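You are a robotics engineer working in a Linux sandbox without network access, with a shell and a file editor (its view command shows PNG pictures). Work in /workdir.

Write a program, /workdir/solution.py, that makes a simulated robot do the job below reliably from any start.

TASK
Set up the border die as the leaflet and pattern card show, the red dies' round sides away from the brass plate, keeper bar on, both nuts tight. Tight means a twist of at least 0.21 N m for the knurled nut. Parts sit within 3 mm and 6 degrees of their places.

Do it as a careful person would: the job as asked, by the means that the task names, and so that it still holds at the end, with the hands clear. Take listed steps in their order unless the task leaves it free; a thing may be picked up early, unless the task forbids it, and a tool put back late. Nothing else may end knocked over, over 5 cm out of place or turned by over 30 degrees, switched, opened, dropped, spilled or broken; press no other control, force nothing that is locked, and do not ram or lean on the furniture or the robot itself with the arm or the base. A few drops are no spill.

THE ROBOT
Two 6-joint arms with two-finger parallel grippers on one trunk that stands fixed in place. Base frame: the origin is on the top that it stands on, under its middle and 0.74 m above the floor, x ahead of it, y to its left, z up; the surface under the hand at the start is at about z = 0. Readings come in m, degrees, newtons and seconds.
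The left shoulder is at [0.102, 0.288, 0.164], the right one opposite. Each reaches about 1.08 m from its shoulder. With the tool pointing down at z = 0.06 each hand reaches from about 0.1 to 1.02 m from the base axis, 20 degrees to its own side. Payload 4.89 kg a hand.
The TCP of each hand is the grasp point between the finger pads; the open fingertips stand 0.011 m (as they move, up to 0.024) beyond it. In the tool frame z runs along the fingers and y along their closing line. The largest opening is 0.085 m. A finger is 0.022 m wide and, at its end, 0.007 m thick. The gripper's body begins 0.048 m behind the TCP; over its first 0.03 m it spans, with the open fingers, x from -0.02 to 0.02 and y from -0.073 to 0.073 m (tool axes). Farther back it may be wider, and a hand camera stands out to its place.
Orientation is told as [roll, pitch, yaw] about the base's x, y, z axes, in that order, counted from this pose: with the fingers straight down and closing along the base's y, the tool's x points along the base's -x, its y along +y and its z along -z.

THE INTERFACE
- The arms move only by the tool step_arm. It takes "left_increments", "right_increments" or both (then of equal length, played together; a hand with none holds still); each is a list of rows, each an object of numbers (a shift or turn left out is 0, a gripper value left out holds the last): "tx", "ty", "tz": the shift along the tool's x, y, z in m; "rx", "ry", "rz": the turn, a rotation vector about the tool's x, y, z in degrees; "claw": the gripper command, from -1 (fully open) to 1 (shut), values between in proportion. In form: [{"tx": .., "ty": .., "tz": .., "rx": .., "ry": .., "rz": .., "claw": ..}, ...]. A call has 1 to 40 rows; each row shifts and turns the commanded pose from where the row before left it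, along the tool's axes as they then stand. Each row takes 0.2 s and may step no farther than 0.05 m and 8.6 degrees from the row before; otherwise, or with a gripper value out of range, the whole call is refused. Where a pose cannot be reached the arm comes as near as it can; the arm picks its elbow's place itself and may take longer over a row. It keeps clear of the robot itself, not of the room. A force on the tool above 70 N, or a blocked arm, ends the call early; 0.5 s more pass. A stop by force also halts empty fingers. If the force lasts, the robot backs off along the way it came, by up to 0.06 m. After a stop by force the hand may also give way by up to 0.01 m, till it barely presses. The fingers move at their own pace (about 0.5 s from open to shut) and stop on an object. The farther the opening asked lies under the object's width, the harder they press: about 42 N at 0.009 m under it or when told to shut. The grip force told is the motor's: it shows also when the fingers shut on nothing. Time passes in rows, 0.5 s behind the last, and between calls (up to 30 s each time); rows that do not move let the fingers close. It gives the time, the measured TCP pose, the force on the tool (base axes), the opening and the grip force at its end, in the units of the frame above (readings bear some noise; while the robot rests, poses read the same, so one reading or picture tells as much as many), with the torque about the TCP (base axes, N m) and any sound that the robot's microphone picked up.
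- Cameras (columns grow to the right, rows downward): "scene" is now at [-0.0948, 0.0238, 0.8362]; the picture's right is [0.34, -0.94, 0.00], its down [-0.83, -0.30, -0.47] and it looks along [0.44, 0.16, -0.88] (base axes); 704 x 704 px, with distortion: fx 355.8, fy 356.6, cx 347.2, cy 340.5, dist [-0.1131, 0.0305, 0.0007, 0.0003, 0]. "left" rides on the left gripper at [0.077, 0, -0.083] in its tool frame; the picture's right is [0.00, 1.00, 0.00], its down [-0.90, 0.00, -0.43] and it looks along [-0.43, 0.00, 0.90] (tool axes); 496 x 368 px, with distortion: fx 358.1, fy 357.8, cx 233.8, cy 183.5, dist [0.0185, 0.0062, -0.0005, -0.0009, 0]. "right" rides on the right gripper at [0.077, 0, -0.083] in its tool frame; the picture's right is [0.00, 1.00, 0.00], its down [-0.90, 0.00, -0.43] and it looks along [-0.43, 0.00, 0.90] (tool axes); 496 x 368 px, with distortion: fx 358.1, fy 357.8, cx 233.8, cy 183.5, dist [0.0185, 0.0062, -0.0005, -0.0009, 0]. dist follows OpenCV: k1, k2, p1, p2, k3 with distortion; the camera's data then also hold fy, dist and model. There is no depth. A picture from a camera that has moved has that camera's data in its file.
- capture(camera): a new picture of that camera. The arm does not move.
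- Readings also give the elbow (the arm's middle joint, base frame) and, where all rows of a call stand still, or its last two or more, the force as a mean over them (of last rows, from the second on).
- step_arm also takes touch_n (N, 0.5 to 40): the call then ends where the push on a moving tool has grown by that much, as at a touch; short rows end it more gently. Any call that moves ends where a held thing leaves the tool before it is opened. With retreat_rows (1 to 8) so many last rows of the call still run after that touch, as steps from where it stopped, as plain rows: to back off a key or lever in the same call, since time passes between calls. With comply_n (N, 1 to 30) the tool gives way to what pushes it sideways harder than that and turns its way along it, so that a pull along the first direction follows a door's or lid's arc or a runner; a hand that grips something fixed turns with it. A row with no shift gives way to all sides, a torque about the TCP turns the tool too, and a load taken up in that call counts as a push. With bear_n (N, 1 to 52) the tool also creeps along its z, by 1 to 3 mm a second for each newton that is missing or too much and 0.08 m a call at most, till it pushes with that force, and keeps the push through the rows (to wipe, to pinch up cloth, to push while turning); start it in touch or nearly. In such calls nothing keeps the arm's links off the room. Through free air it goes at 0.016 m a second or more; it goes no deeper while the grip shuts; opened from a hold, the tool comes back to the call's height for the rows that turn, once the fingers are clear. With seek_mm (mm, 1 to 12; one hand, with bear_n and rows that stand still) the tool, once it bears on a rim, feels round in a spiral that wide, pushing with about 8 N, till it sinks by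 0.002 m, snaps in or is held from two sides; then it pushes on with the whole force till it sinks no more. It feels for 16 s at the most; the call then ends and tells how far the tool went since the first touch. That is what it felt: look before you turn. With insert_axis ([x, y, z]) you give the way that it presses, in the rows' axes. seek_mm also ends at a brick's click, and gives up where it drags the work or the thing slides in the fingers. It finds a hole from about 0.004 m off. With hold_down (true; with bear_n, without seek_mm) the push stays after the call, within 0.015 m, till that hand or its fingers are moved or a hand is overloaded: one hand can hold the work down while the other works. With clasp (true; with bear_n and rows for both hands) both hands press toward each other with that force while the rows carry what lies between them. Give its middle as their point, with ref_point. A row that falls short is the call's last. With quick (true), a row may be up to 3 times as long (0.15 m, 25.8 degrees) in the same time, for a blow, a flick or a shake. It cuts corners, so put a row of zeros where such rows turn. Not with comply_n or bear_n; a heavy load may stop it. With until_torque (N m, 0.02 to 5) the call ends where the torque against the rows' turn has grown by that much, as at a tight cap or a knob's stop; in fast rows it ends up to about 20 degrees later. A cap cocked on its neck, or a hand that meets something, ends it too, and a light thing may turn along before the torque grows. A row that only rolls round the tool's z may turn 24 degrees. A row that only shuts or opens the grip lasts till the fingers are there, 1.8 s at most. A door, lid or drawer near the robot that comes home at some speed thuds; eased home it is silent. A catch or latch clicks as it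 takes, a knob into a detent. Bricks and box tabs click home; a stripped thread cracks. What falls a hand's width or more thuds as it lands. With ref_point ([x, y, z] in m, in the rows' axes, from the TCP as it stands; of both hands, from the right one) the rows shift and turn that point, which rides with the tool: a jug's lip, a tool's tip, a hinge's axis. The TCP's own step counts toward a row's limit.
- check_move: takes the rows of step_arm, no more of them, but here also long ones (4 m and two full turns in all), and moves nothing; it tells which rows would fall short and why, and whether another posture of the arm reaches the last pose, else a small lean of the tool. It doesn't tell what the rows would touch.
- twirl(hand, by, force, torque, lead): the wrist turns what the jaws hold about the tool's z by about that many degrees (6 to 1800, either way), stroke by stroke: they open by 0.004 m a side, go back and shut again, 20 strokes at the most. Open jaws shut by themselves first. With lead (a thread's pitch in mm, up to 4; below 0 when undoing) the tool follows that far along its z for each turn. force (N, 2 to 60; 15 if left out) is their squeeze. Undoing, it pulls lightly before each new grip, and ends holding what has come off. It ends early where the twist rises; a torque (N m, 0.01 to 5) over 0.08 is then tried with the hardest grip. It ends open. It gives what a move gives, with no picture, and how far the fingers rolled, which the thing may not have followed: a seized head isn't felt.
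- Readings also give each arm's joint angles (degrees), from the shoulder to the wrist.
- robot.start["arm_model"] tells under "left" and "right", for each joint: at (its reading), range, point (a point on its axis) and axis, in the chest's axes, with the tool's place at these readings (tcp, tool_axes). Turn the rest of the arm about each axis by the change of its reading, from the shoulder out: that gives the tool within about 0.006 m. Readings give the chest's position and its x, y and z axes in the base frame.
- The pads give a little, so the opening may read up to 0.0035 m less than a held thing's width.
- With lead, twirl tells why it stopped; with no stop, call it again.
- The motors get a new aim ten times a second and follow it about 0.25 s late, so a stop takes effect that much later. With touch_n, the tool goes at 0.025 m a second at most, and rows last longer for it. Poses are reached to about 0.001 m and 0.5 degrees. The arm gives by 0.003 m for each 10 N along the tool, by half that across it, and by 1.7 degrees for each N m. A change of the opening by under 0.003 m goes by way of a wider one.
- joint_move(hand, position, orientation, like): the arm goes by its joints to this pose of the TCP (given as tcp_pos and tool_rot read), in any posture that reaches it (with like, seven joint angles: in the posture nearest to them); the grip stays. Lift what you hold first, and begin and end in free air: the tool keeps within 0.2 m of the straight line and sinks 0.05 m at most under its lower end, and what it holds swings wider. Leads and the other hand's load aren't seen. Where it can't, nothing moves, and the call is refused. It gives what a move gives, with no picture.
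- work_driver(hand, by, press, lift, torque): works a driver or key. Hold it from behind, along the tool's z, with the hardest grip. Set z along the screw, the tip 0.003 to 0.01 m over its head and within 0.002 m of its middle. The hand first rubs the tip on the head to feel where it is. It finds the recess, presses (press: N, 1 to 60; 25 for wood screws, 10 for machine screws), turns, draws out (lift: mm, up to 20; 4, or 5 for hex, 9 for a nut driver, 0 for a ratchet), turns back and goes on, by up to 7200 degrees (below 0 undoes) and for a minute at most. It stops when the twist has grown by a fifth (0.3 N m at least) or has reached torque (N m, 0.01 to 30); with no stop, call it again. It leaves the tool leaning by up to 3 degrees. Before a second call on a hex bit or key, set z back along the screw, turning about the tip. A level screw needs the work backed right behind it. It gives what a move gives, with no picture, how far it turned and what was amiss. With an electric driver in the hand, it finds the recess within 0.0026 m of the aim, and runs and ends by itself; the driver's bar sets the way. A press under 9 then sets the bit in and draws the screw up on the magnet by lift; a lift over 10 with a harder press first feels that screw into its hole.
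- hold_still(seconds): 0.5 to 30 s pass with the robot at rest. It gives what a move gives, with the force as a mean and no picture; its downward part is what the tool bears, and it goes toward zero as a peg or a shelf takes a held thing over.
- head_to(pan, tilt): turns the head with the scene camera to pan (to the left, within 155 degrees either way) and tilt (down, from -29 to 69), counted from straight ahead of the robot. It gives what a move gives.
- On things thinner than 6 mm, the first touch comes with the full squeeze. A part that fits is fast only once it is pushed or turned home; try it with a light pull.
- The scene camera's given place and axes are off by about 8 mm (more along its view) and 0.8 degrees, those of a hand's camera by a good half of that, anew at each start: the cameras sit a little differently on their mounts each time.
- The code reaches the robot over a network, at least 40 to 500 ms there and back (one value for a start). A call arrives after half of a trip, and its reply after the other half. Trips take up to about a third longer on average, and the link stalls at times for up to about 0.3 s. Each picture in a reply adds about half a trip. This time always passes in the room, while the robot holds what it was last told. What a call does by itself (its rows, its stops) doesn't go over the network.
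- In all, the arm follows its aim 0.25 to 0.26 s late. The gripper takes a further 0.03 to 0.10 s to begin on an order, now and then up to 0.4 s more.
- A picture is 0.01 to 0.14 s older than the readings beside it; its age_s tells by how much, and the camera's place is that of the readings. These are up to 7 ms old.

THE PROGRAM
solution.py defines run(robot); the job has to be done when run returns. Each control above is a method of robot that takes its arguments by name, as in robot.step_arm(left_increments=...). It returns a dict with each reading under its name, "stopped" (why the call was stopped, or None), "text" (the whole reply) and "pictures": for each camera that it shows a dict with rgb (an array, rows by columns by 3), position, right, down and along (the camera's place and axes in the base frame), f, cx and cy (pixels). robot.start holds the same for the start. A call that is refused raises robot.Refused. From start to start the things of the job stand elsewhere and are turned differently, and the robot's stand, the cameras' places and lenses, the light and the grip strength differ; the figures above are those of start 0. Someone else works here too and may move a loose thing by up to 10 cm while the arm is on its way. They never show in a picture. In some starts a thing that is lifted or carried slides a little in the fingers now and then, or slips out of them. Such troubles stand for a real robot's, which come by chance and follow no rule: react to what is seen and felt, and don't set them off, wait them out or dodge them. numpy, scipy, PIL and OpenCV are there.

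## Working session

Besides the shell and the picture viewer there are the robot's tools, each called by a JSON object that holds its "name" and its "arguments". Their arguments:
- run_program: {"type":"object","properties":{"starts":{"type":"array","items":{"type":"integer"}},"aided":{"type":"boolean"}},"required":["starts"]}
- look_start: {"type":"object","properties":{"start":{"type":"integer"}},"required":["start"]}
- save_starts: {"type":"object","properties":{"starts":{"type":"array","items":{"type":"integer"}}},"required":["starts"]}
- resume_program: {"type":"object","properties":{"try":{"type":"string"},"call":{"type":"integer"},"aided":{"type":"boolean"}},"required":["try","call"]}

Start 0 reads:
time: 0.0
left_tcp_pos: [0.5329, 0.4297, 0.2846]
left_tool_rot: [0.0, 0.0, 0.0]
left_ft_force: [0.1, 1.0, 0.1]
left_moment: [0.02, -0.01, -0.03]
left_grip_width: 0.0853
left_finger_force: 0.1
left_joint angles: [-17.7, -4.5, 0.0, 103.5, 99.0, 90.0, -17.6]
left_elbow: [0.031, 0.4024, 0.588]
right_tcp_pos: [0.4746, 0.009, 0.2706]
right_tool_rot: [0.0, 0.0, 0.0]
right_ft_force: [0.0, 0.3, -0.5]
right_moment: [-0.02, -0.01, -0.02]
right_grip_width: 0.0852
right_finger_force: 0.1
right_joint angles: [33.0, 12.9, 0.0, 86.8, 99.6, 90.0, 33.0]
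right_elbow: [0.1343, -0.3635, 0.5767]
chest position: [-0.0, 0.0002, 0.1642]
chest axes: [[1.0, 0.0, 0.0], [0.0, 1.0, 0.0], [0.0, 0.0, 1.0]]
head pan, tilt: [20.1, 61.8]
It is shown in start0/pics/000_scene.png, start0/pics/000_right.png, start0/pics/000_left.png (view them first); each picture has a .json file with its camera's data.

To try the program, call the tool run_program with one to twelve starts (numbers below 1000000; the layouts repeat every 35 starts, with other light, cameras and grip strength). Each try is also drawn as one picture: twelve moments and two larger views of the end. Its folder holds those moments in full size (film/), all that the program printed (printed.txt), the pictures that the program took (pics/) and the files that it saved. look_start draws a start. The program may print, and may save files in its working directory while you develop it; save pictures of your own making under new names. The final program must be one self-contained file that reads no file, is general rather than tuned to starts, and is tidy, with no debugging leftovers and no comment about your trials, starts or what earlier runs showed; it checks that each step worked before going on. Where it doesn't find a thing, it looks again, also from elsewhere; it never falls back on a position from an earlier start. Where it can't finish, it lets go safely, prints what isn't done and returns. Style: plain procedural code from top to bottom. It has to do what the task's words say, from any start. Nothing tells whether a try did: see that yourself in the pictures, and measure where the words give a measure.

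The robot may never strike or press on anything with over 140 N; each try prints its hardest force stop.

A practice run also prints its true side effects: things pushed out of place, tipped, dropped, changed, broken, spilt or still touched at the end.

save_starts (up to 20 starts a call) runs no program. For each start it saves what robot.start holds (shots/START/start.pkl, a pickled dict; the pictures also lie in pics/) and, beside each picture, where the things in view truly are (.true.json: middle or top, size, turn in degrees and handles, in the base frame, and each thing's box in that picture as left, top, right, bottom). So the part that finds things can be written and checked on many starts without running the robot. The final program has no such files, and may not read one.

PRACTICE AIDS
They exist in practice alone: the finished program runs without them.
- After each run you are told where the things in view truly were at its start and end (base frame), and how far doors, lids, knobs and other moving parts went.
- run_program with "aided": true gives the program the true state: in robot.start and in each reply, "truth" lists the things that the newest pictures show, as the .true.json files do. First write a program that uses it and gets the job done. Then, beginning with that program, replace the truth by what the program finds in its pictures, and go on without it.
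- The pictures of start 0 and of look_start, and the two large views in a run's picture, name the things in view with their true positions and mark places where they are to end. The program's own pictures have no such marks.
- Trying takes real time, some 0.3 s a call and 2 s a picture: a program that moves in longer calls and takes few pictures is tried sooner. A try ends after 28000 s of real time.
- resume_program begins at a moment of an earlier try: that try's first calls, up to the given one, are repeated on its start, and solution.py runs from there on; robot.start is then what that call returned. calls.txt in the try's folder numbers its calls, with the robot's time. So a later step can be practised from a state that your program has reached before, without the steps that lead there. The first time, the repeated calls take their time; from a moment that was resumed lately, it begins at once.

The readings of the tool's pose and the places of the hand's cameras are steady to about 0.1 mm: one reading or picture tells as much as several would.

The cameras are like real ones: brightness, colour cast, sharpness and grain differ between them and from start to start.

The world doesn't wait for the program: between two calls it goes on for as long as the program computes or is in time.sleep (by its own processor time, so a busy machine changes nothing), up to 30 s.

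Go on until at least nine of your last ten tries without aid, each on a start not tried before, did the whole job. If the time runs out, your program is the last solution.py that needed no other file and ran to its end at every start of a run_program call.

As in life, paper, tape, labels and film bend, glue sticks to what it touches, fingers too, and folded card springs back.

```bash
cd /workdir; ls -laR . | head -50; for f in start0/pics/*.json; do echo $f; cat $f; echo; done; nproc; python3 -c "import cv2, scipy, numpy; print(cv2.__version__, scipy.__version__, numpy.__version__)"
```

```text
.:
total 16
drwxr-xr-x  4 agent agent 4096 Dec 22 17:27 .
drwxr-xr-x 22 root  root  4096 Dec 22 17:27 ..
drwxr-xr-x  2 agent agent 4096 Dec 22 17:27 pics
drwxr-xr-x  3 agent agent 4096 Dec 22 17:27 start0

./pics:
total 8
drwxr-xr-x 2 agent agent 4096 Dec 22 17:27 .
drwxr-xr-x 4 agent agent 4096 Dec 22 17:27 ..

./start0:
total 12
drwxr-xr-x 3 agent agent 4096 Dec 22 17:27 .
drwxr-xr-x 4 agent agent 4096 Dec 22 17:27 ..
drwxr-xr-x 2 agent agent 4096 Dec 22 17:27 pics

./start0/pics:
total 1052
drwxr-xr-x 2 agent agent   4096 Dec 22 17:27 .
drwxr-xr-x 3 agent agent   4096 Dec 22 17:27 ..
-rw-r--r-- 1 agent agent    270 Jan  1  1970 000_left.json
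-rw-r--r-- 1 agent agent 205354 Jan  1  1970 000_left.png
-rw-r--r-- 1 agent agent    272 Jan  1  1970 000_right.json
-rw-r--r-- 1 agent agent 225991 Jan  1  1970 000_right.png
-rw-r--r-- 1 agent agent    276 Jan  1  1970 000_scene.json
-rw-r--r-- 1 agent agent 616868 Jan  1  1970 000_scene.png
start0/pics/000_left.json
{"position": [0.4567, 0.4295, 0.3669], "right": [0.0004, 1.0, 0.0004], "down": [0.9028, -0.0006, 0.43], "along": [0.43, 0.0003, -0.9028], "f": 358.1, "cx": 233.8, "cy": 183.5, "fy": 357.8, "dist": [0.0185, 0.0062, -0.0005, -0.0009, 0], "model": "radial", "age_s": 0.057}
start0/pics/000_right.json
{"position": [0.3972, 0.009, 0.353], "right": [0.0004, 1.0, 0.0005], "down": [0.9029, -0.0006, 0.4299], "along": [0.4299, 0.0003, -0.9029], "f": 358.1, "cx": 233.8, "cy": 183.5, "fy": 357.8, "dist": [0.0185, 0.0062, -0.0005, -0.0009, 0], "model": "radial", "age_s": 0.051}
start0/pics/000_scene.json
{"position": [-0.0948, 0.0238, 0.8362], "right": [0.343, -0.9393, 0.0], "down": [-0.8282, -0.3024, -0.4719], "along": [0.4432, 0.1618, -0.8817], "f": 355.8, "cx": 347.2, "cy": 340.5, "fy": 356.6, "dist": [-0.1131, 0.0305, 0.0007, 0.0003, 0], "model": "radial", "age_s": 0.043}
2
4.12.0 1.16.1 2.3.5
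```

View /workdir/start0/pics/000_scene.png

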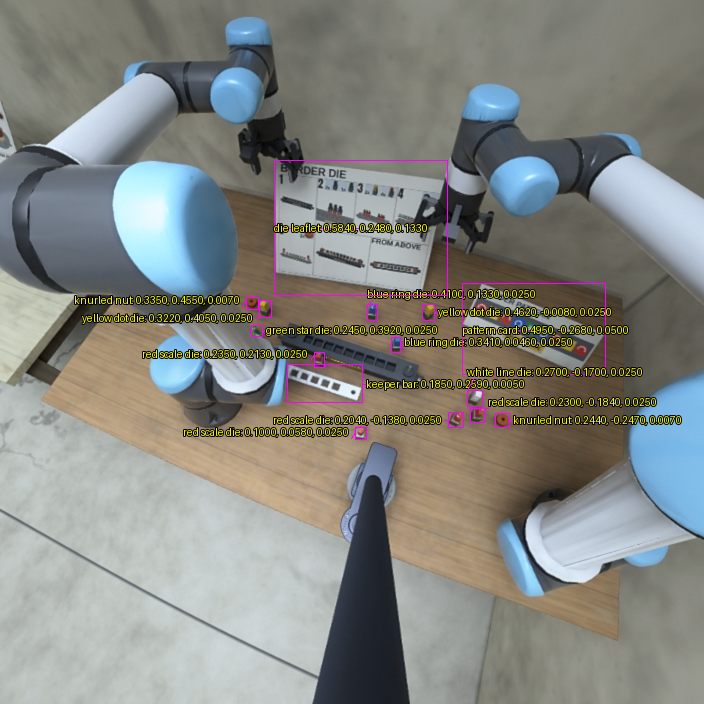

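View /workdir/start0/pics/000_right.png

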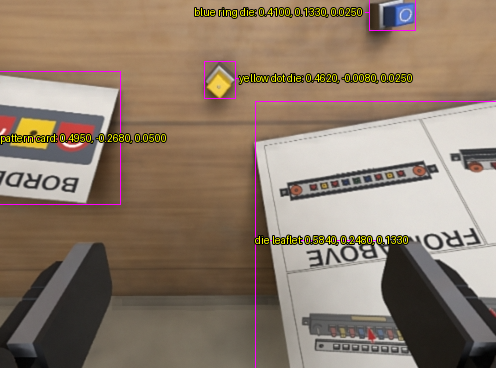

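View /workdir/start0/pics/000_left.png

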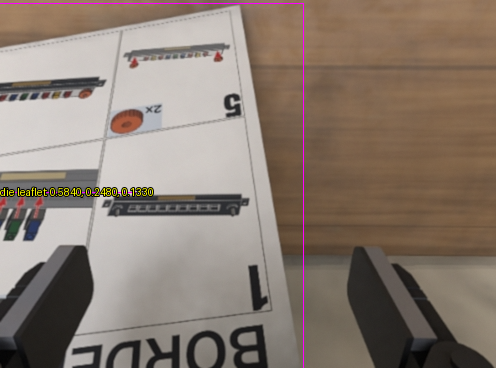

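{"name": "save_starts", "arguments": {"starts": [0,1,2,3,4,5,6,7,8,9,10,11,12,13,14,15,16,17,18,19]}}

```text
shots/0: start.pkl, pics/000_scene.true.json, pics/000_right.true.json, pics/000_left.true.json
shots/1: start.pkl, pics/000_scene.true.json, pics/000_right.true.json, pics/000_left.true.json
shots/2: start.pkl, pics/000_scene.true.json, pics/000_right.true.json, pics/000_left.true.json
shots/3: start.pkl, pics/000_scene.true.json, pics/000_right.true.json, pics/000_left.true.json
shots/4: start.pkl, pics/000_scene.true.json, pics/000_right.true.json, pics/000_left.true.json
shots/5: start.pkl, pics/000_scene.true.json, pics/000_right.true.json, pics/000_left.true.json
shots/6: start.pkl, pics/000_scene.true.json, pics/000_right.true.json, pics/000_left.true.json
shots/7: start.pkl, pics/000_scene.true.json, pics/000_right.true.json, pics/000_left.true.json
shots/8: start.pkl, pics/000_scene.true.json, pics/000_right.true.json, pics/000_left.true.json
shots/9: start.pkl, pics/000_scene.true.json, pics/000_right.true.json, pics/000_left.true.json
shots/10: start.pkl, pics/000_scene.true.json, pics/000_right.true.json, pics/000_left.true.json
shots/11: start.pkl, pics/000_scene.true.json, pics/000_right.true.json, pics/000_left.true.json
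shots/12: start.pkl, pics/000_scene.true.json, pics/000_right.true.json, pics/000_left.true.json
shots/13: start.pkl, pics/000_scene.true.json, pics/000_right.true.json, pics/000_left.true.json
shots/14: start.pkl, pics/000_scene.true.json, pics/000_right.true.json, pics/000_left.true.json
shots/15: start.pkl, pics/000_scene.true.json, pics/000_right.true.json, pics/000_left.true.json
shots/16: start.pkl, pics/000_scene.true.json, pics/000_right.true.json, pics/000_left.true.json
shots/17: start.pkl, pics/000_scene.true.json, pics/000_right.true.json, pics/000_left.true.json
shots/18: start.pkl, pics/000_scene.true.json, pics/000_right.true.json, pics/000_left.true.json
shots/19: start.pkl, pics/000_scene.true.json, pics/000_right.true.json, pics/000_left.true.json
```

{"name": "look_start", "arguments": {"start": 1}}

```text
time: 0.0
left_tcp_pos: [0.6054, 0.1843, 0.3234]
left_tool_rot: [0.0, 0.0, 0.0]
left_ft_force: [-0.4, 0.3, -0.7]
left_moment: [0.0, -0.02, 0.04]
left_grip_width: 0.0852
left_finger_force: 0.0
left_joint angles: [10.3, 11.8, 0.0, 80.3, 92.1, 90.0, 10.3]
left_elbow: [0.1427, 0.3964, 0.58]
right_tcp_pos: [0.5539, -0.2516, 0.3124]
right_tool_rot: [0.0, 0.0, 0.0]
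right_ft_force: [0.0, -0.1, -1.0]
right_moment: [-0.02, 0.03, 0.01]
right_grip_width: 0.0851
right_finger_force: 0.1
right_joint angles: [3.9, 1.8, 0.0, 93.2, 95.0, 90.0, 3.9]
right_elbow: [0.0723, -0.4123, 0.5859]
chest position: [0.0, -0.0001, 0.1642]
chest axes: [[1.0, 0.0, 0.0], [0.0, 1.0, 0.0], [0.0, 0.0, 1.0]]
head pan, tilt: [-15.0, 65.7]
pictures: runs/002_start1/pics/000_scene.png, runs/002_start1/pics/000_right.png, runs/002_start1/pics/000_left.png
```

```bash
cd /workdir; ls shots/0 shots/0/pics; cat shots/0/pics/000_scene.true.json; echo; cat shots/0/pics/000_right.true.json; python3 -c "
import pickle
d=pickle.load(open('shots/0/start.pkl','rb'))
for k,v in d.items():
    if k=='pictures':
        for c,p in v.items(): print(c,{a:(b if a!='rgb' else b.shape) for a,b in p.items()})
    else: print(k,':',v)
"
```

```text
shots/0:
pics
start.pkl

shots/0/pics:
000_left.json
000_left.png
000_left.true.json
000_right.json
000_right.png
000_right.true.json
000_scene.json
000_scene.png
000_scene.true.json
{"time_s": 0.0, "things": [{"name": "red scale die", "centre": [0.1, 0.058, 0.025], "size": [0.02, 0.02, 0.05], "yaw": 103.0, "tilt": 0, "foot_top_z": [0.0, 0.05], "box": [355, 427, 366, 439]}, {"name": "yellow dot die", "centre": [0.462, -0.008, 0.025], "size": [0.02, 0.02, 0.05], "yaw": -42.0, "tilt": 0, "foot_top_z": [0.0, 0.05], "box": [422, 304, 434, 320]}, {"name": "red scale die", "centre": [0.235, 0.213, 0.025], "size": [0.02, 0.02, 0.05], "yaw": -81.0, "tilt": 0, "foot_top_z": [0.0, 0.05], "box": [314, 352, 324, 367]}, {"name": "blue ring die", "centre": [0.341, 0.046, 0.025], "size": [0.02, 0.02, 0.05], "yaw": 18.0, "tilt": 0, "foot_top_z": [0.0, 0.05], "box": [391, 337, 400, 352]}, {"name": "green star die", "centre": [0.245, 0.392, 0.025], "size": [0.02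, 0.02, 0.05], "yaw": -126.0, "tilt": 0, "foot_top_z": [0.0, 0.05], "box": [251, 325, 262, 336]}, {"name": "blue ring die", "centre": [0.41, 0.133, 0.025], "size": [0.02, 0.02, 0.05], "yaw": 100.0, "tilt": 0, "foot_top_z": [0.0, 0.05], "box": [367, 304, 377, 320]}, {"name": "red scale die", "centre": [0.204, -0.138, 0.025], "size": [0.02, 0.02, 0.05], "yaw": -9.0, "tilt": 0, "foot_top_z": [0.0, 0.05], "box": [448, 412, 463, 427]}, {"name": "yellow dot die", "centre": [0.322, 0.405, 0.025], "size": [0.02, 0.02, 0.05], "yaw": -94.0, "tilt": 0, "foot_top_z": [0.0, 0.05], "box": [259, 300, 271, 317]}, {"name": "red scale die", "centre": [0.23, -0.184, 0.025], "size": [0.02, 0.02, 0.05], "yaw": -171.0, "tilt": 0, "foot_top_z": [0.0, 0.05], "box": [470, 408, 484, 422]}, {"name": "keeper bar", "centre": [0.185, 0.259, 0.005], "size": [0.336, 0.034, 0.01], "yaw": 91.0, "tilt": 0, "foot_top_z": [0.0, 0.01], "box": [287, 364, 362, 402]}, {"name": "knurled nut", "centre": [0.335, 0.455, 0.007], "size": [0.03, 0.03, 0.013], "yaw": 136.0, "tilt": 0, "foot_top_z": [0.0, 0.013], "box": [246, 297, 258, 309]}, {"name": "knurled nut", "centre": [0.244, -0.247, 0.007], "size": [0.03, 0.03, 0.013], "yaw": -17.0, "tilt": 0, "foot_top_z": [0.0, 0.013], "box": [495, 413, 509, 427]}, {"name": "die leaflet", "centre": [0.584, 0.248, 0.133], "size": [0.42, 0.193, 0.265], "yaw": -80.0, "tilt": 0, "foot_top_z": [0.0, 0.265], "box": [274, 160, 447, 295]}, {"name": "pattern card", "centre": [0.495, -0.268, 0.05], "size": [0.32, 0.083, 0.1], "yaw": -97.0, "tilt": 0, "foot_top_z": [0.0, 0.1], "box": [462, 283, 605, 374]}, {"name": "white line die", "centre": [0.27, -0.17, 0.025], "size": [0.02, 0.02, 0.05], "yaw": -96.0, "tilt": 0, "foot_top_z": [0.0, 0.05], "box": [467, 390, 482, 406]}]}
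{"time_s": 0.0, "things": [{"name": "red scale die", "centre": [0.1, 0.058, 0.025], "size": [0.02, 0.02, 0.05], "yaw": 103.0, "tilt": 0, "foot_top_z": [0.0, 0.05]}, {"name": "yellow dot die", "centre": [0.462, -0.008, 0.025], "size": [0.02, 0.02, 0.05], "yaw": -42.0, "tilt": 0, "foot_top_z": [0.0, 0.05], "box": [204, 61, 235, 98]}, {"name": "red scale die", "centre": [0.235, 0.213, 0.025], "size": [0.02, 0.02, 0.05], "yaw": -81.0, "tilt": 0, "foot_top_z": [0.0, 0.05]}, {"name": "blue ring die", "centre": [0.341, 0.046, 0.025], "size": [0.02, 0.02, 0.05], "yaw": 18.0, "tilt": 0, "foot_top_z": [0.0, 0.05]}, {"name": "green star die", "centre": [0.245, 0.392, 0.025], "size": [0.02, 0.02, 0.05], "yaw": -126.0, "tilt": 0, "foot_top_z": [0.0, 0.05]}, {"name": "blue ring die", "centre": [0.41, 0.133, 0.025], "size": [0.02, 0.02, 0.05], "yaw": 100.0, "tilt": 0, "foot_top_z": [0.0, 0.05], "box": [369, -2, 415, 30]}, {"name": "red scale die", "centre": [0.204, -0.138, 0.025], "size": [0.02, 0.02, 0.05], "yaw": -9.0, "tilt": 0, "foot_top_z": [0.0, 0.05]}, {"name": "yellow dot die", "centre": [0.322, 0.405, 0.025], "size": [0.02, 0.02, 0.05], "yaw": -94.0, "tilt": 0, "foot_top_z": [0.0, 0.05]}, {"name": "red scale die", "centre": [0.23, -0.184, 0.025], "size": [0.02, 0.02, 0.05], "yaw": -171.0, "tilt": 0, "foot_top_z": [0.0, 0.05]}, {"name": "keeper bar", "centre": [0.185, 0.259, 0.005], "size": [0.336, 0.034, 0.01], "yaw": 91.0, "tilt": 0, "foot_top_z": [0.0, 0.01]}, {"name": "knurled nut", "centre": [0.335, 0.455, 0.007], "size": [0.03, 0.03, 0.013], "yaw": 136.0, "tilt": 0, "foot_top_z": [0.0, 0.013]}, {"name": "knurled nut", "centre": [0.244, -0.247, 0.007], "size": [0.03, 0.03, 0.013], "yaw": -17.0, "tilt": 0, "foot_top_z": [0.0, 0.013]}, {"name": "die leaflet", "centre": [0.584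, 0.248, 0.133], "size": [0.42, 0.193, 0.265], "yaw": -80.0, "tilt": 0, "foot_top_z": [0.0, 0.265], "box": [255, 101, 499, 381]}, {"name": "pattern card", "centre": [0.495, -0.268, 0.05], "size": [0.32, 0.083, 0.1], "yaw": -97.0, "tilt": 0, "foot_top_z": [0.0, 0.1], "box": [-32, 71, 120, 204]}, {"name": "white line die", "centre": [0.27, -0.17, 0.025], "size": [0.02, 0.02, 0.05], "yaw": -96.0, "tilt": 0, "foot_top_z": [0.0, 0.05]}]}stopped : None
text : time: 0.0
left_tcp_pos: [0.5329, 0.4297, 0.2846]
left_tool_rot: [0.0, 0.0, 0.0]
left_ft_force: [0.1, 1.0, 0.1]
left_moment: [0.02, -0.01, -0.03]
left_grip_width: 0.0853
left_finger_force: 0.1
left_joint angles: [-17.7, -4.5, 0.0, 103.5, 99.0, 90.0, -17.6]
left_elbow: [0.031, 0.4024, 0.588]
right_tcp_pos: [0.4746, 0.009, 0.2706]
right_tool_rot: [0.0, 0.0, 0.0]
right_ft_force: [0.0, 0.3, -0.5]
right_moment: [-0.02, -0.01, -0.02]
right_grip_width: 0.0852
right_finger_force: 0.1
right_joint angles: [33.0, 12.9, 0.0, 86.8, 99.6, 90.0, 33.0]
right_elbow: [0.1343, -0.3635, 0.5767]
chest position: [-0.0, 0.0002, 0.1642]
chest axes: [[1.0, 0.0, 0.0], [0.0, 1.0, 0.0], [0.0, 0.0, 1.0]]
head pan, tilt: [20.1, 61.8]
time : 0.0
left_tcp_pos : [0.5329, 0.4297, 0.2846]
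left_tool_rot : [0.0, 0.0, 0.0]
left_ft_force : [0.1, 1.0, 0.1]
left_moment : [0.02, -0.01, -0.03]
left_grip_width : 0.0853
left_finger_force : 0.1
left_joint angles : [-17.7, -4.5, 0.0, 103.5, 99.0, 90.0, -17.6]
left_elbow : [0.031, 0.4024, 0.588]
right_tcp_pos : [0.4746, 0.009, 0.2706]
right_tool_rot : [0.0, 0.0, 0.0]
right_ft_force : [0.0, 0.3, -0.5]
right_moment : [-0.02, -0.01, -0.02]
right_grip_width : 0.0852
right_finger_force : 0.1
right_joint angles : [33.0, 12.9, 0.0, 86.8, 99.6, 90.0, 33.0]
right_elbow : [0.1343, -0.3635, 0.5767]
chest position : [-0.0, 0.0002, 0.1642]
chest axes : [[1.0, 0.0, 0.0], [0.0, 1.0, 0.0], [0.0, 0.0, 1.0]]
head pan, tilt : [20.1, 61.8]
scene {'position': array([-0.0948,  0.0238,  0.8362]), 'right': array([ 0.343 , -0.9393,  0.    ]), 'down': array([-0.8282, -0.3024, -0.4719]), 'along': array([ 0.4432,  0.1618, -0.8817]), 'f': 355.8, 'cx': 347.2, 'cy': 340.5, 'fy': 356.6, 'dist': array([-0.1131,  0.0305,  0.0007,  0.0003,  0.    ]), 'model': 'radial', 'age_s': 0.043, 'rgb': (704, 704, 3)}
right {'position': array([0.3972, 0.009 , 0.353 ]), 'right': array([4.e-04, 1.e+00, 5.e-04]), 'down': array([ 9.029e-01, -6.000e-04,  4.299e-01]), 'along': array([ 4.299e-01,  3.000e-04, -9.029e-01]), 'f': 358.1, 'cx': 233.8, 'cy': 183.5, 'fy': 357.8, 'dist': array([ 0.0185,  0.0062, -0.0005, -0.0009,  0.    ]), 'model': 'radial', 'age_s': 0.051, 'rgb': (368, 496, 3)}
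left {'position': array([0.4567, 0.4295, 0.3669]), 'right': array([4.e-04, 1.e+00, 4.e-04]), 'down': array([ 9.028e-01, -6.000e-04,  4.300e-01]), 'along': array([ 4.300e-01,  3.000e-04, -9.028e-01]), 'f': 358.1, 'cx': 233.8, 'cy': 183.5, 'fy': 357.8, 'dist': array([ 0.0185,  0.0062, -0.0005, -0.0009,  0.    ]), 'model': 'radial', 'age_s': 0.057, 'rgb': (368, 496, 3)}
arm_model : {'left': {'at': [-17.65, -4.51, 0.0, 103.48, 98.97, 90.0, -17.65], 'range': [[-170.0, 170.0], [-95.0, 112.0], [0.0, 0.0], [2.0, 164.0], [-66.0, 273.0], [-170.0, 170.0], [-175.0, 175.0]], 'point': [[0.06, 0.42, 0.0], [0.1018, 0.2885, 0.0], [0.1018, 0.2885, 0.0], [0.0303, 0.4032, 0.4237], [0.3992, 0.5206, 0.3626], [0.4377, 0.3996, 0.3626], [0.533, 0.4299, 0.2626]], 'axis': [[0.0, 0.0, -1.0], [-0.3033, 0.9529, 0.0], [0.0, 0.0, 0.0], [-0.3033, 0.9529, 0.0], [0.3033, -0.9529, 0.0], [0.9529, 0.3033, 0.0], [0.0, 0.0001, 1.0]], 'slides': [False, False, False, False, False, False, False], 'tcp': [0.533, 0.4299, 0.1206], 'tool_axes': [[-1.0, -0.0001, 0.0], [-0.0001, 1.0, -0.0001], [0.0, -0.0001, -1.0]]}, 'right': {'at': [32.99, 12.89, 0.0, 86.75, 99.65, 90.0, 32.99], 'range': [[-170.0, 170.0], [-95.0, 112.0], [0.0, 0.0], [2.0, 164.0], [-66.0, 273.0], [-170.0, 170.0], [-175.0, 175.0]], 'point': [[0.06, -0.42, 0.0], [-0.0151, -0.3043, 0.0], [-0.0151, -0.3043, 0.0], [0.1357, -0.3625, 0.4143], [0.4599, -0.1521, 0.3487], [0.3907, -0.0455, 0.3487], [0.4746, 0.0089, 0.2487]], 'axis': [[0.0, 0.0, 1.0], [-0.5445, 0.8387, 0.0], [0.0, 0.0, 0.0], [-0.5445, 0.8387, 0.0], [0.5445, -0.8387, 0.0], [-0.8387, -0.5445, -0.0001], [0.0001, 0.0001, -1.0]], 'slides': [False, False, False, False, False, False, False], 'tcp': [0.4746, 0.0089, 0.1066], 'tool_axes': [[-1.0, 0.0, -0.0001], [0.0, 1.0, 0.0001], [0.0001, 0.0001, -1.0]]}}
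```

View /workdir/runs/002_start1/pics/000_scene.png

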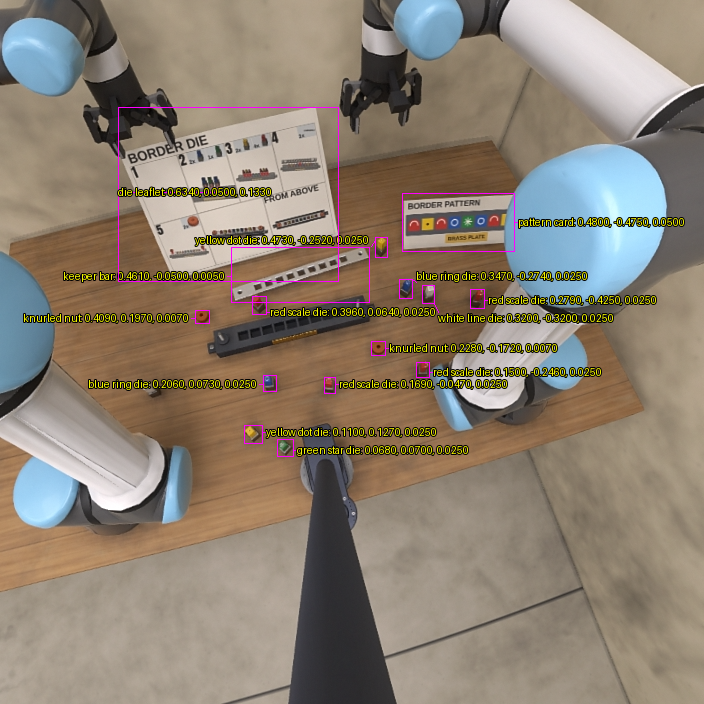

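```bash
cd /workdir; mkdir -p v; cat > mont.py <<'E'
import pickle,cv2,numpy as np,sys
ims=[]
for s in range(20):
    d=pickle.load(open(f'shots/{s}/start.pkl','rb'))
    im=d['pictures']['scene']['rgb'][60:560,:, ::-1].copy()
    cv2.putText(im,str(s),(5,30),0,1,(0,0,255),2)
    ims.append(im)
for k in range(0,20,4):
    cv2.imwrite(f'v/m{k//4}.png',np.vstack([np.hstack(ims[k:k+2]),np.hstack(ims[k+2:k+4])]))
d=pickle.load(open(f'shots/1/start.pkl','rb'))
im=d['pictures']['scene']['rgb'][90:470,100:540, ::-1]
cv2.imwrite('v/a.png',cv2.resize(im,None,fx=3,fy=3,interpolation=cv2.INTER_CUBIC))
E
python3 mont.py
```

```text
(no output)
```

View /workdir/v/a.png

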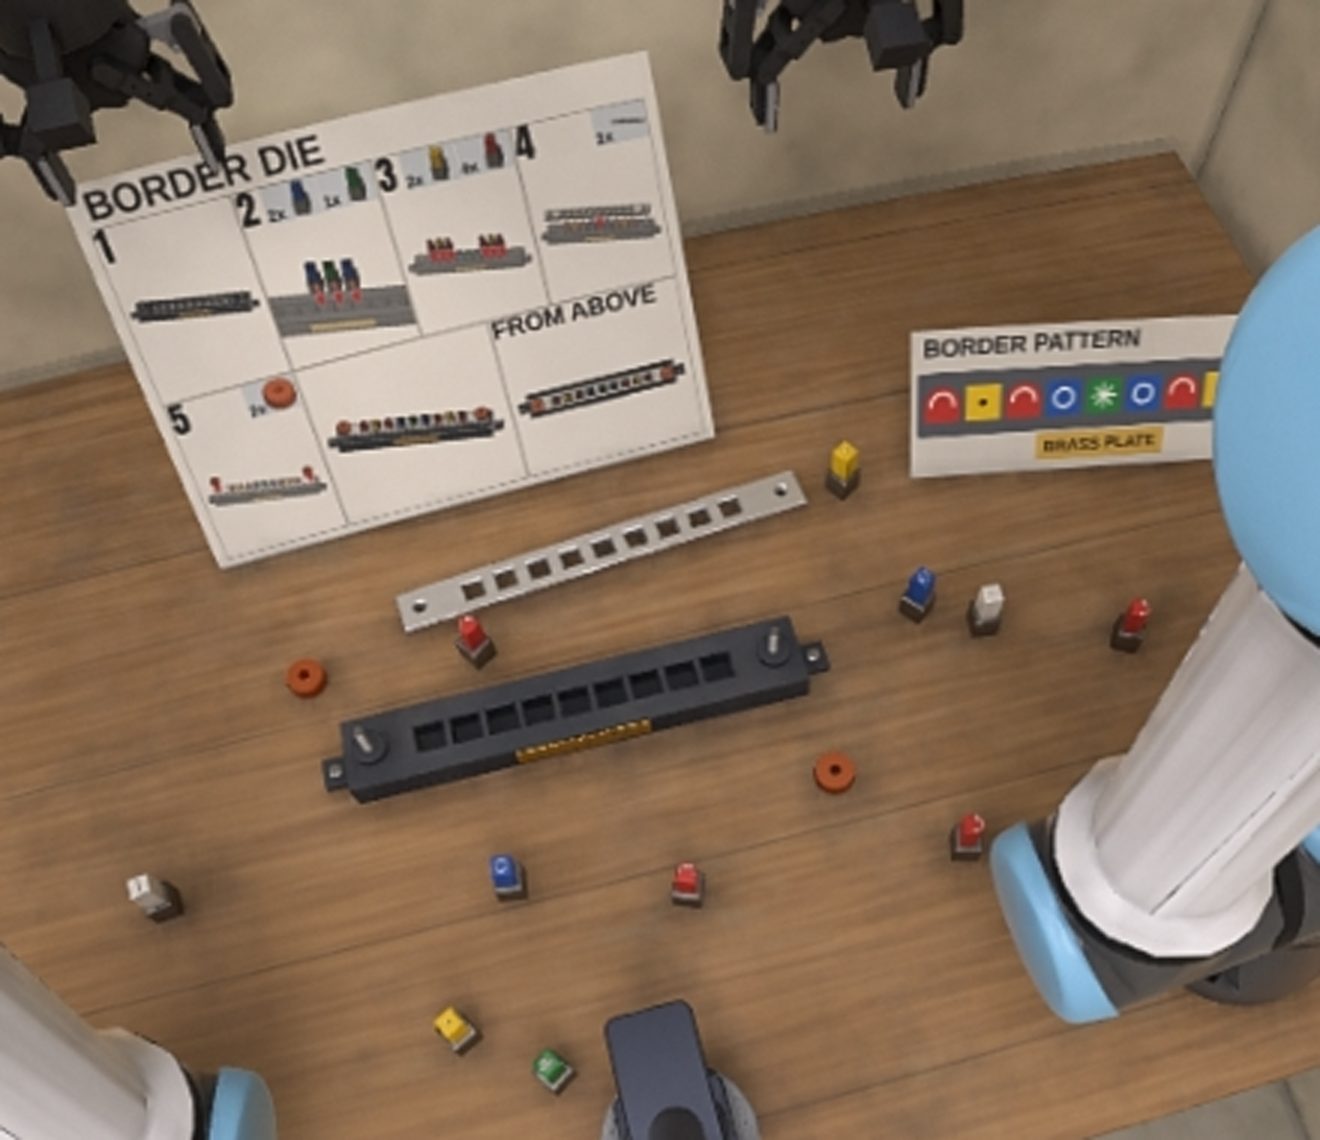

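View /workdir/v/m0.png

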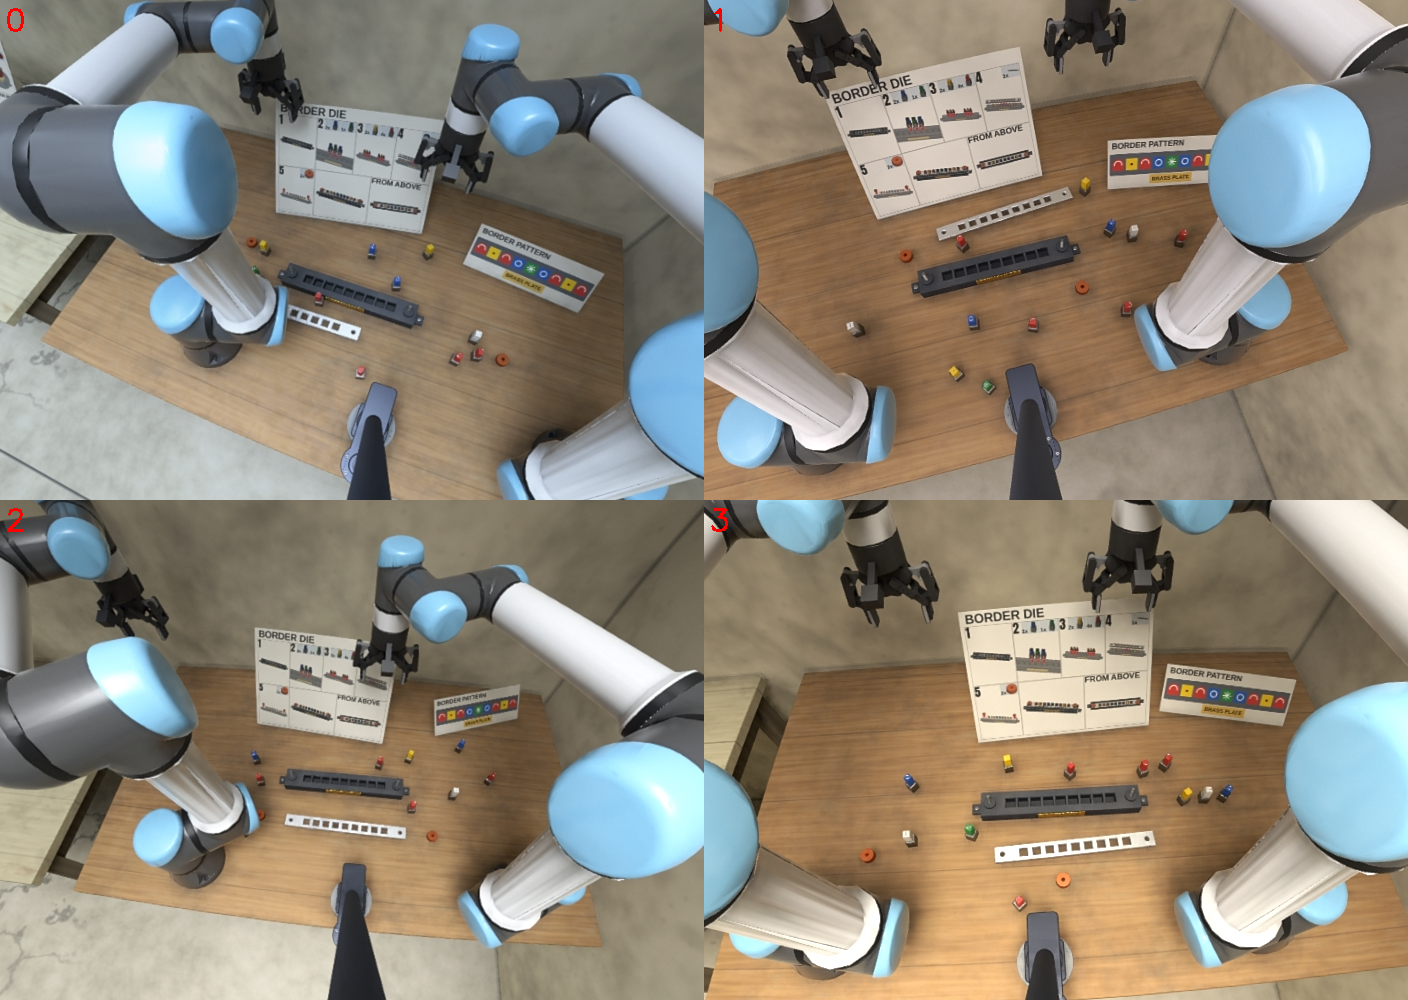

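View /workdir/v/m1.png

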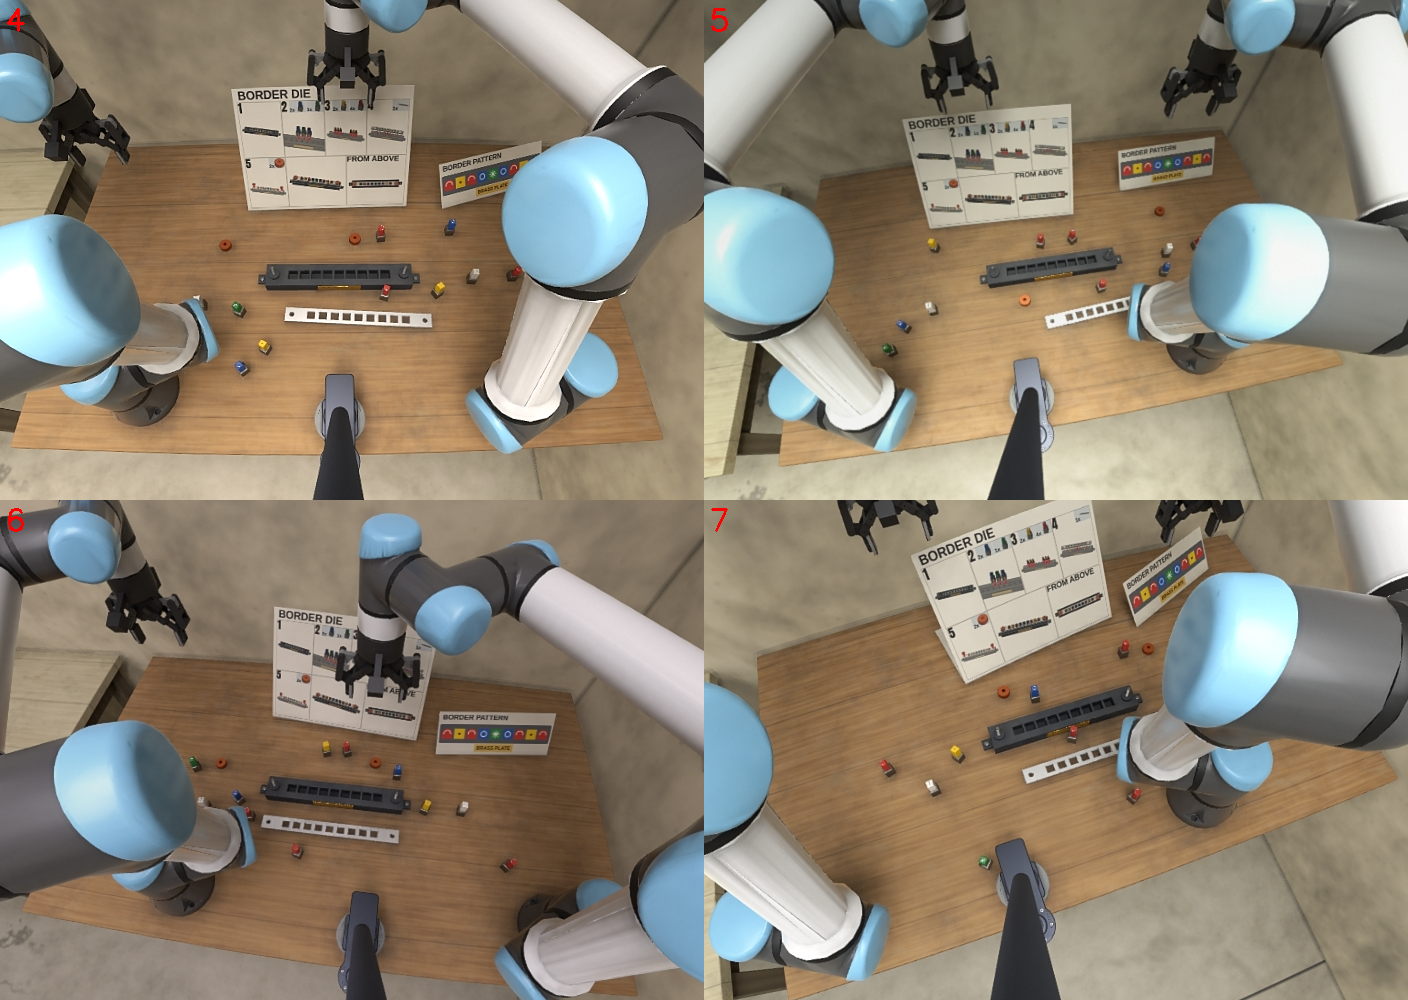

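View /workdir/v/m2.png

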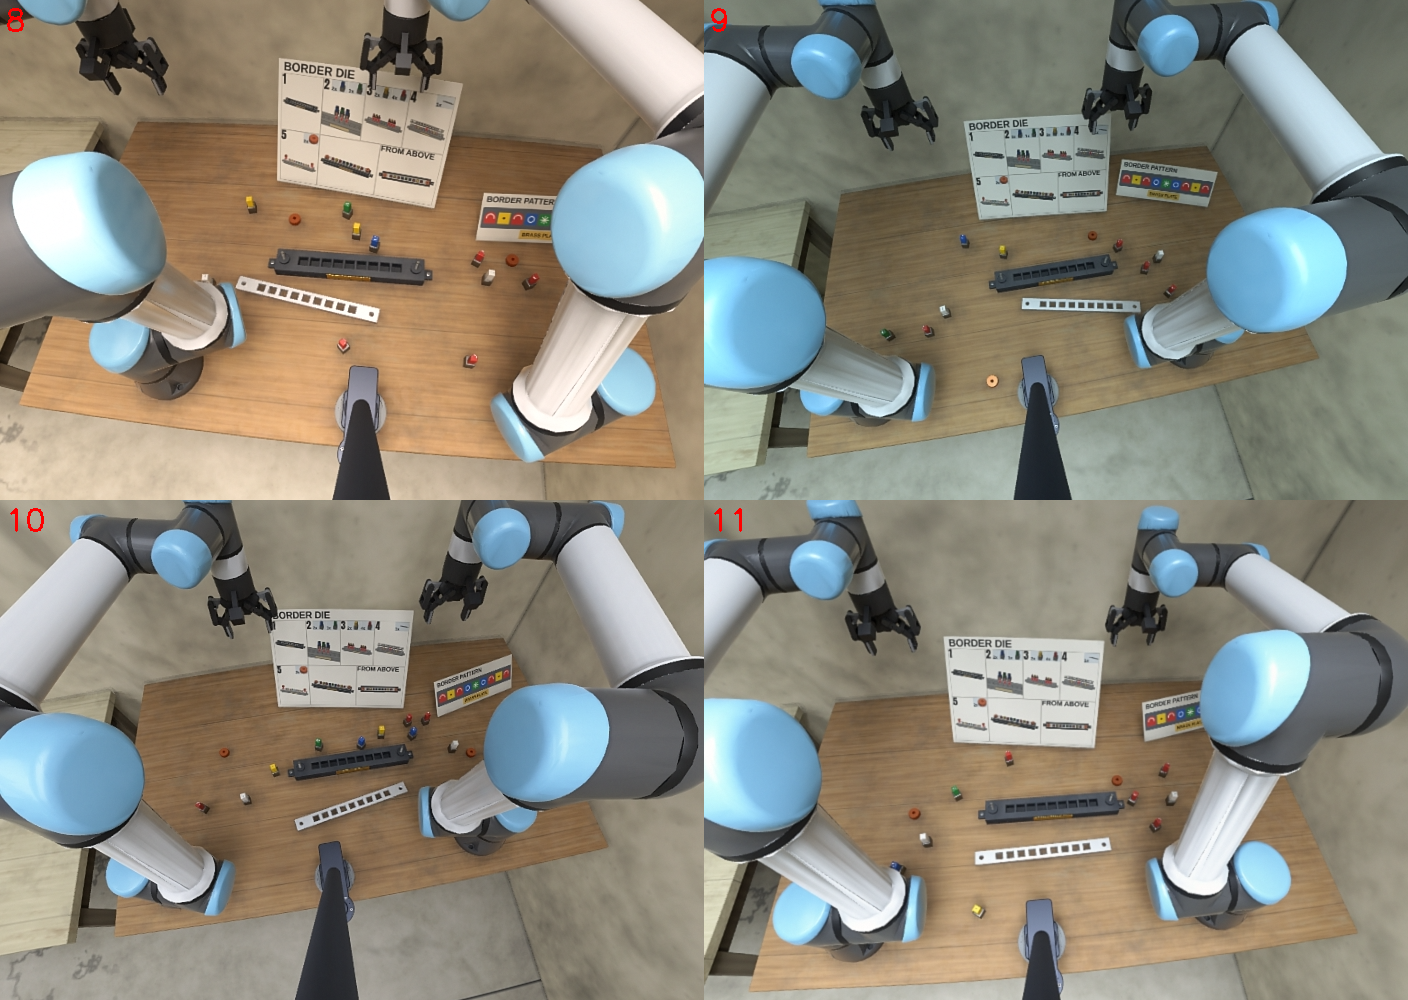

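View /workdir/v/m3.png

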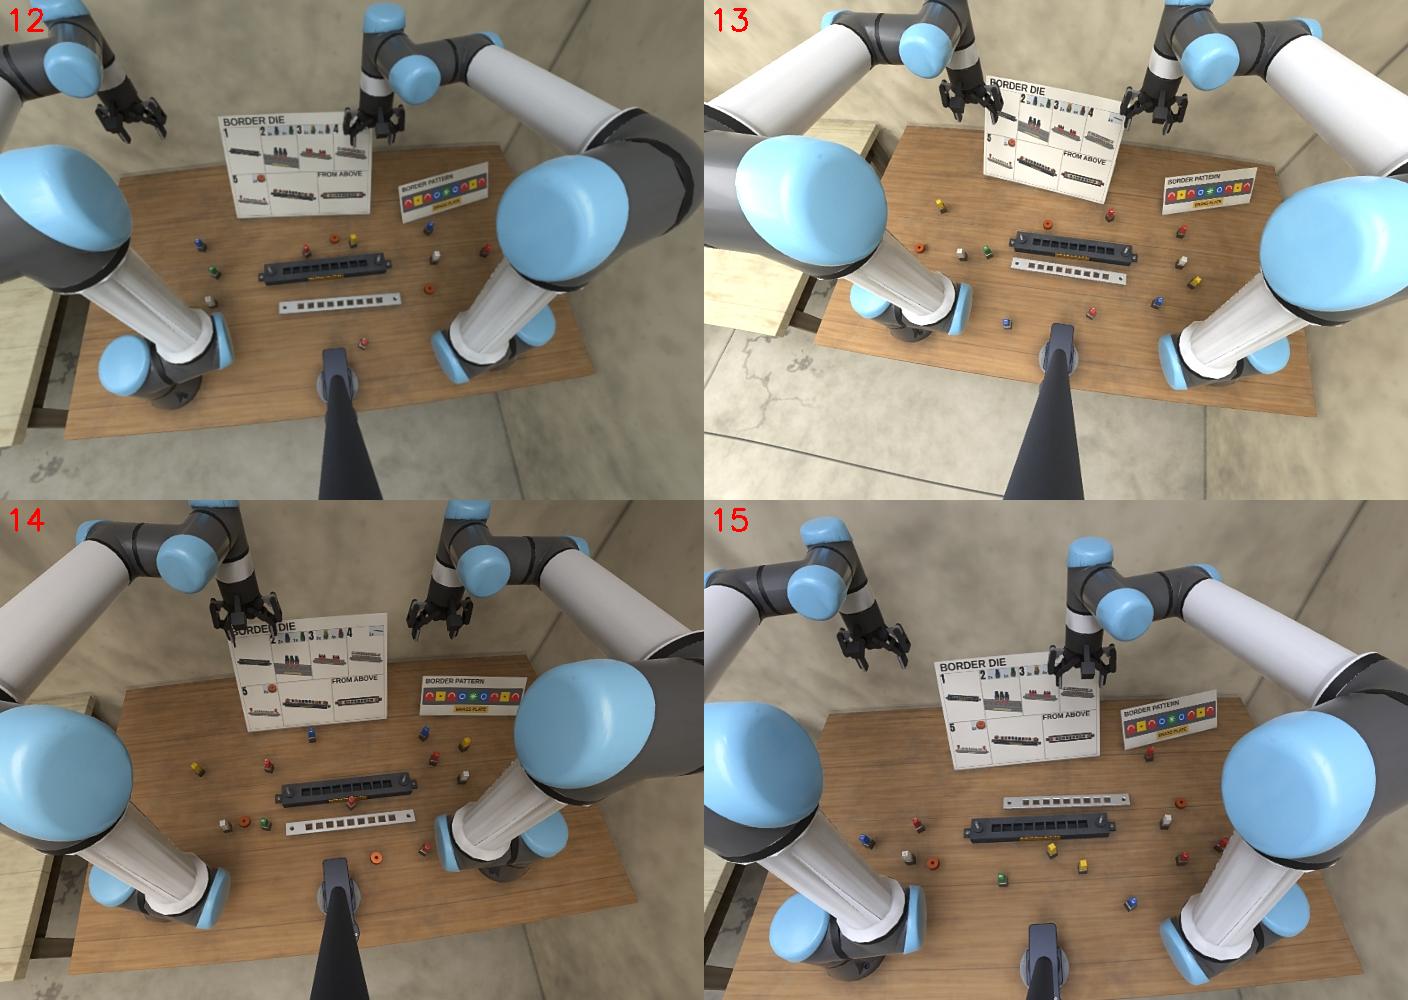

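{"name": "save_starts", "arguments": {"starts": [20,21,22,23,24,25,26,27,28,29,30,31,32,33,34,35,36,37,70,71]}}

```text
shots/20: start.pkl, pics/000_scene.true.json, pics/000_right.true.json, pics/000_left.true.json
shots/21: start.pkl, pics/000_scene.true.json, pics/000_right.true.json, pics/000_left.true.json
shots/22: start.pkl, pics/000_scene.true.json, pics/000_right.true.json, pics/000_left.true.json
shots/23: start.pkl, pics/000_scene.true.json, pics/000_right.true.json, pics/000_left.true.json
shots/24: start.pkl, pics/000_scene.true.json, pics/000_right.true.json, pics/000_left.true.json
shots/25: start.pkl, pics/000_scene.true.json, pics/000_right.true.json, pics/000_left.true.json
shots/26: start.pkl, pics/000_scene.true.json, pics/000_right.true.json, pics/000_left.true.json
shots/27: start.pkl, pics/000_scene.true.json, pics/000_right.true.json, pics/000_left.true.json
shots/28: start.pkl, pics/000_scene.true.json, pics/000_right.true.json, pics/000_left.true.json
shots/29: start.pkl, pics/000_scene.true.json, pics/000_right.true.json, pics/000_left.true.json
shots/30: start.pkl, pics/000_scene.true.json, pics/000_right.true.json, pics/000_left.true.json
shots/31: start.pkl, pics/000_scene.true.json, pics/000_right.true.json, pics/000_left.true.json
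shots/32: start.pkl, pics/000_scene.true.json, pics/000_right.true.json, pics/000_left.true.json
shots/33: start.pkl, pics/000_scene.true.json, pics/000_right.true.json, pics/000_left.true.json
shots/34: start.pkl, pics/000_scene.true.json, pics/000_right.true.json, pics/000_left.true.json
shots/35: start.pkl, pics/000_scene.true.json, pics/000_right.true.json, pics/000_left.true.json
shots/36: start.pkl, pics/000_scene.true.json, pics/000_right.true.json, pics/000_left.true.json
shots/37: start.pkl, pics/000_scene.true.json, pics/000_right.true.json, pics/000_left.true.json
shots/70: start.pkl, pics/000_scene.true.json, pics/000_right.true.json, pics/000_left.true.json
shots/71: start.pkl, pics/000_scene.true.json, pics/000_right.true.json, pics/000_left.true.json
```

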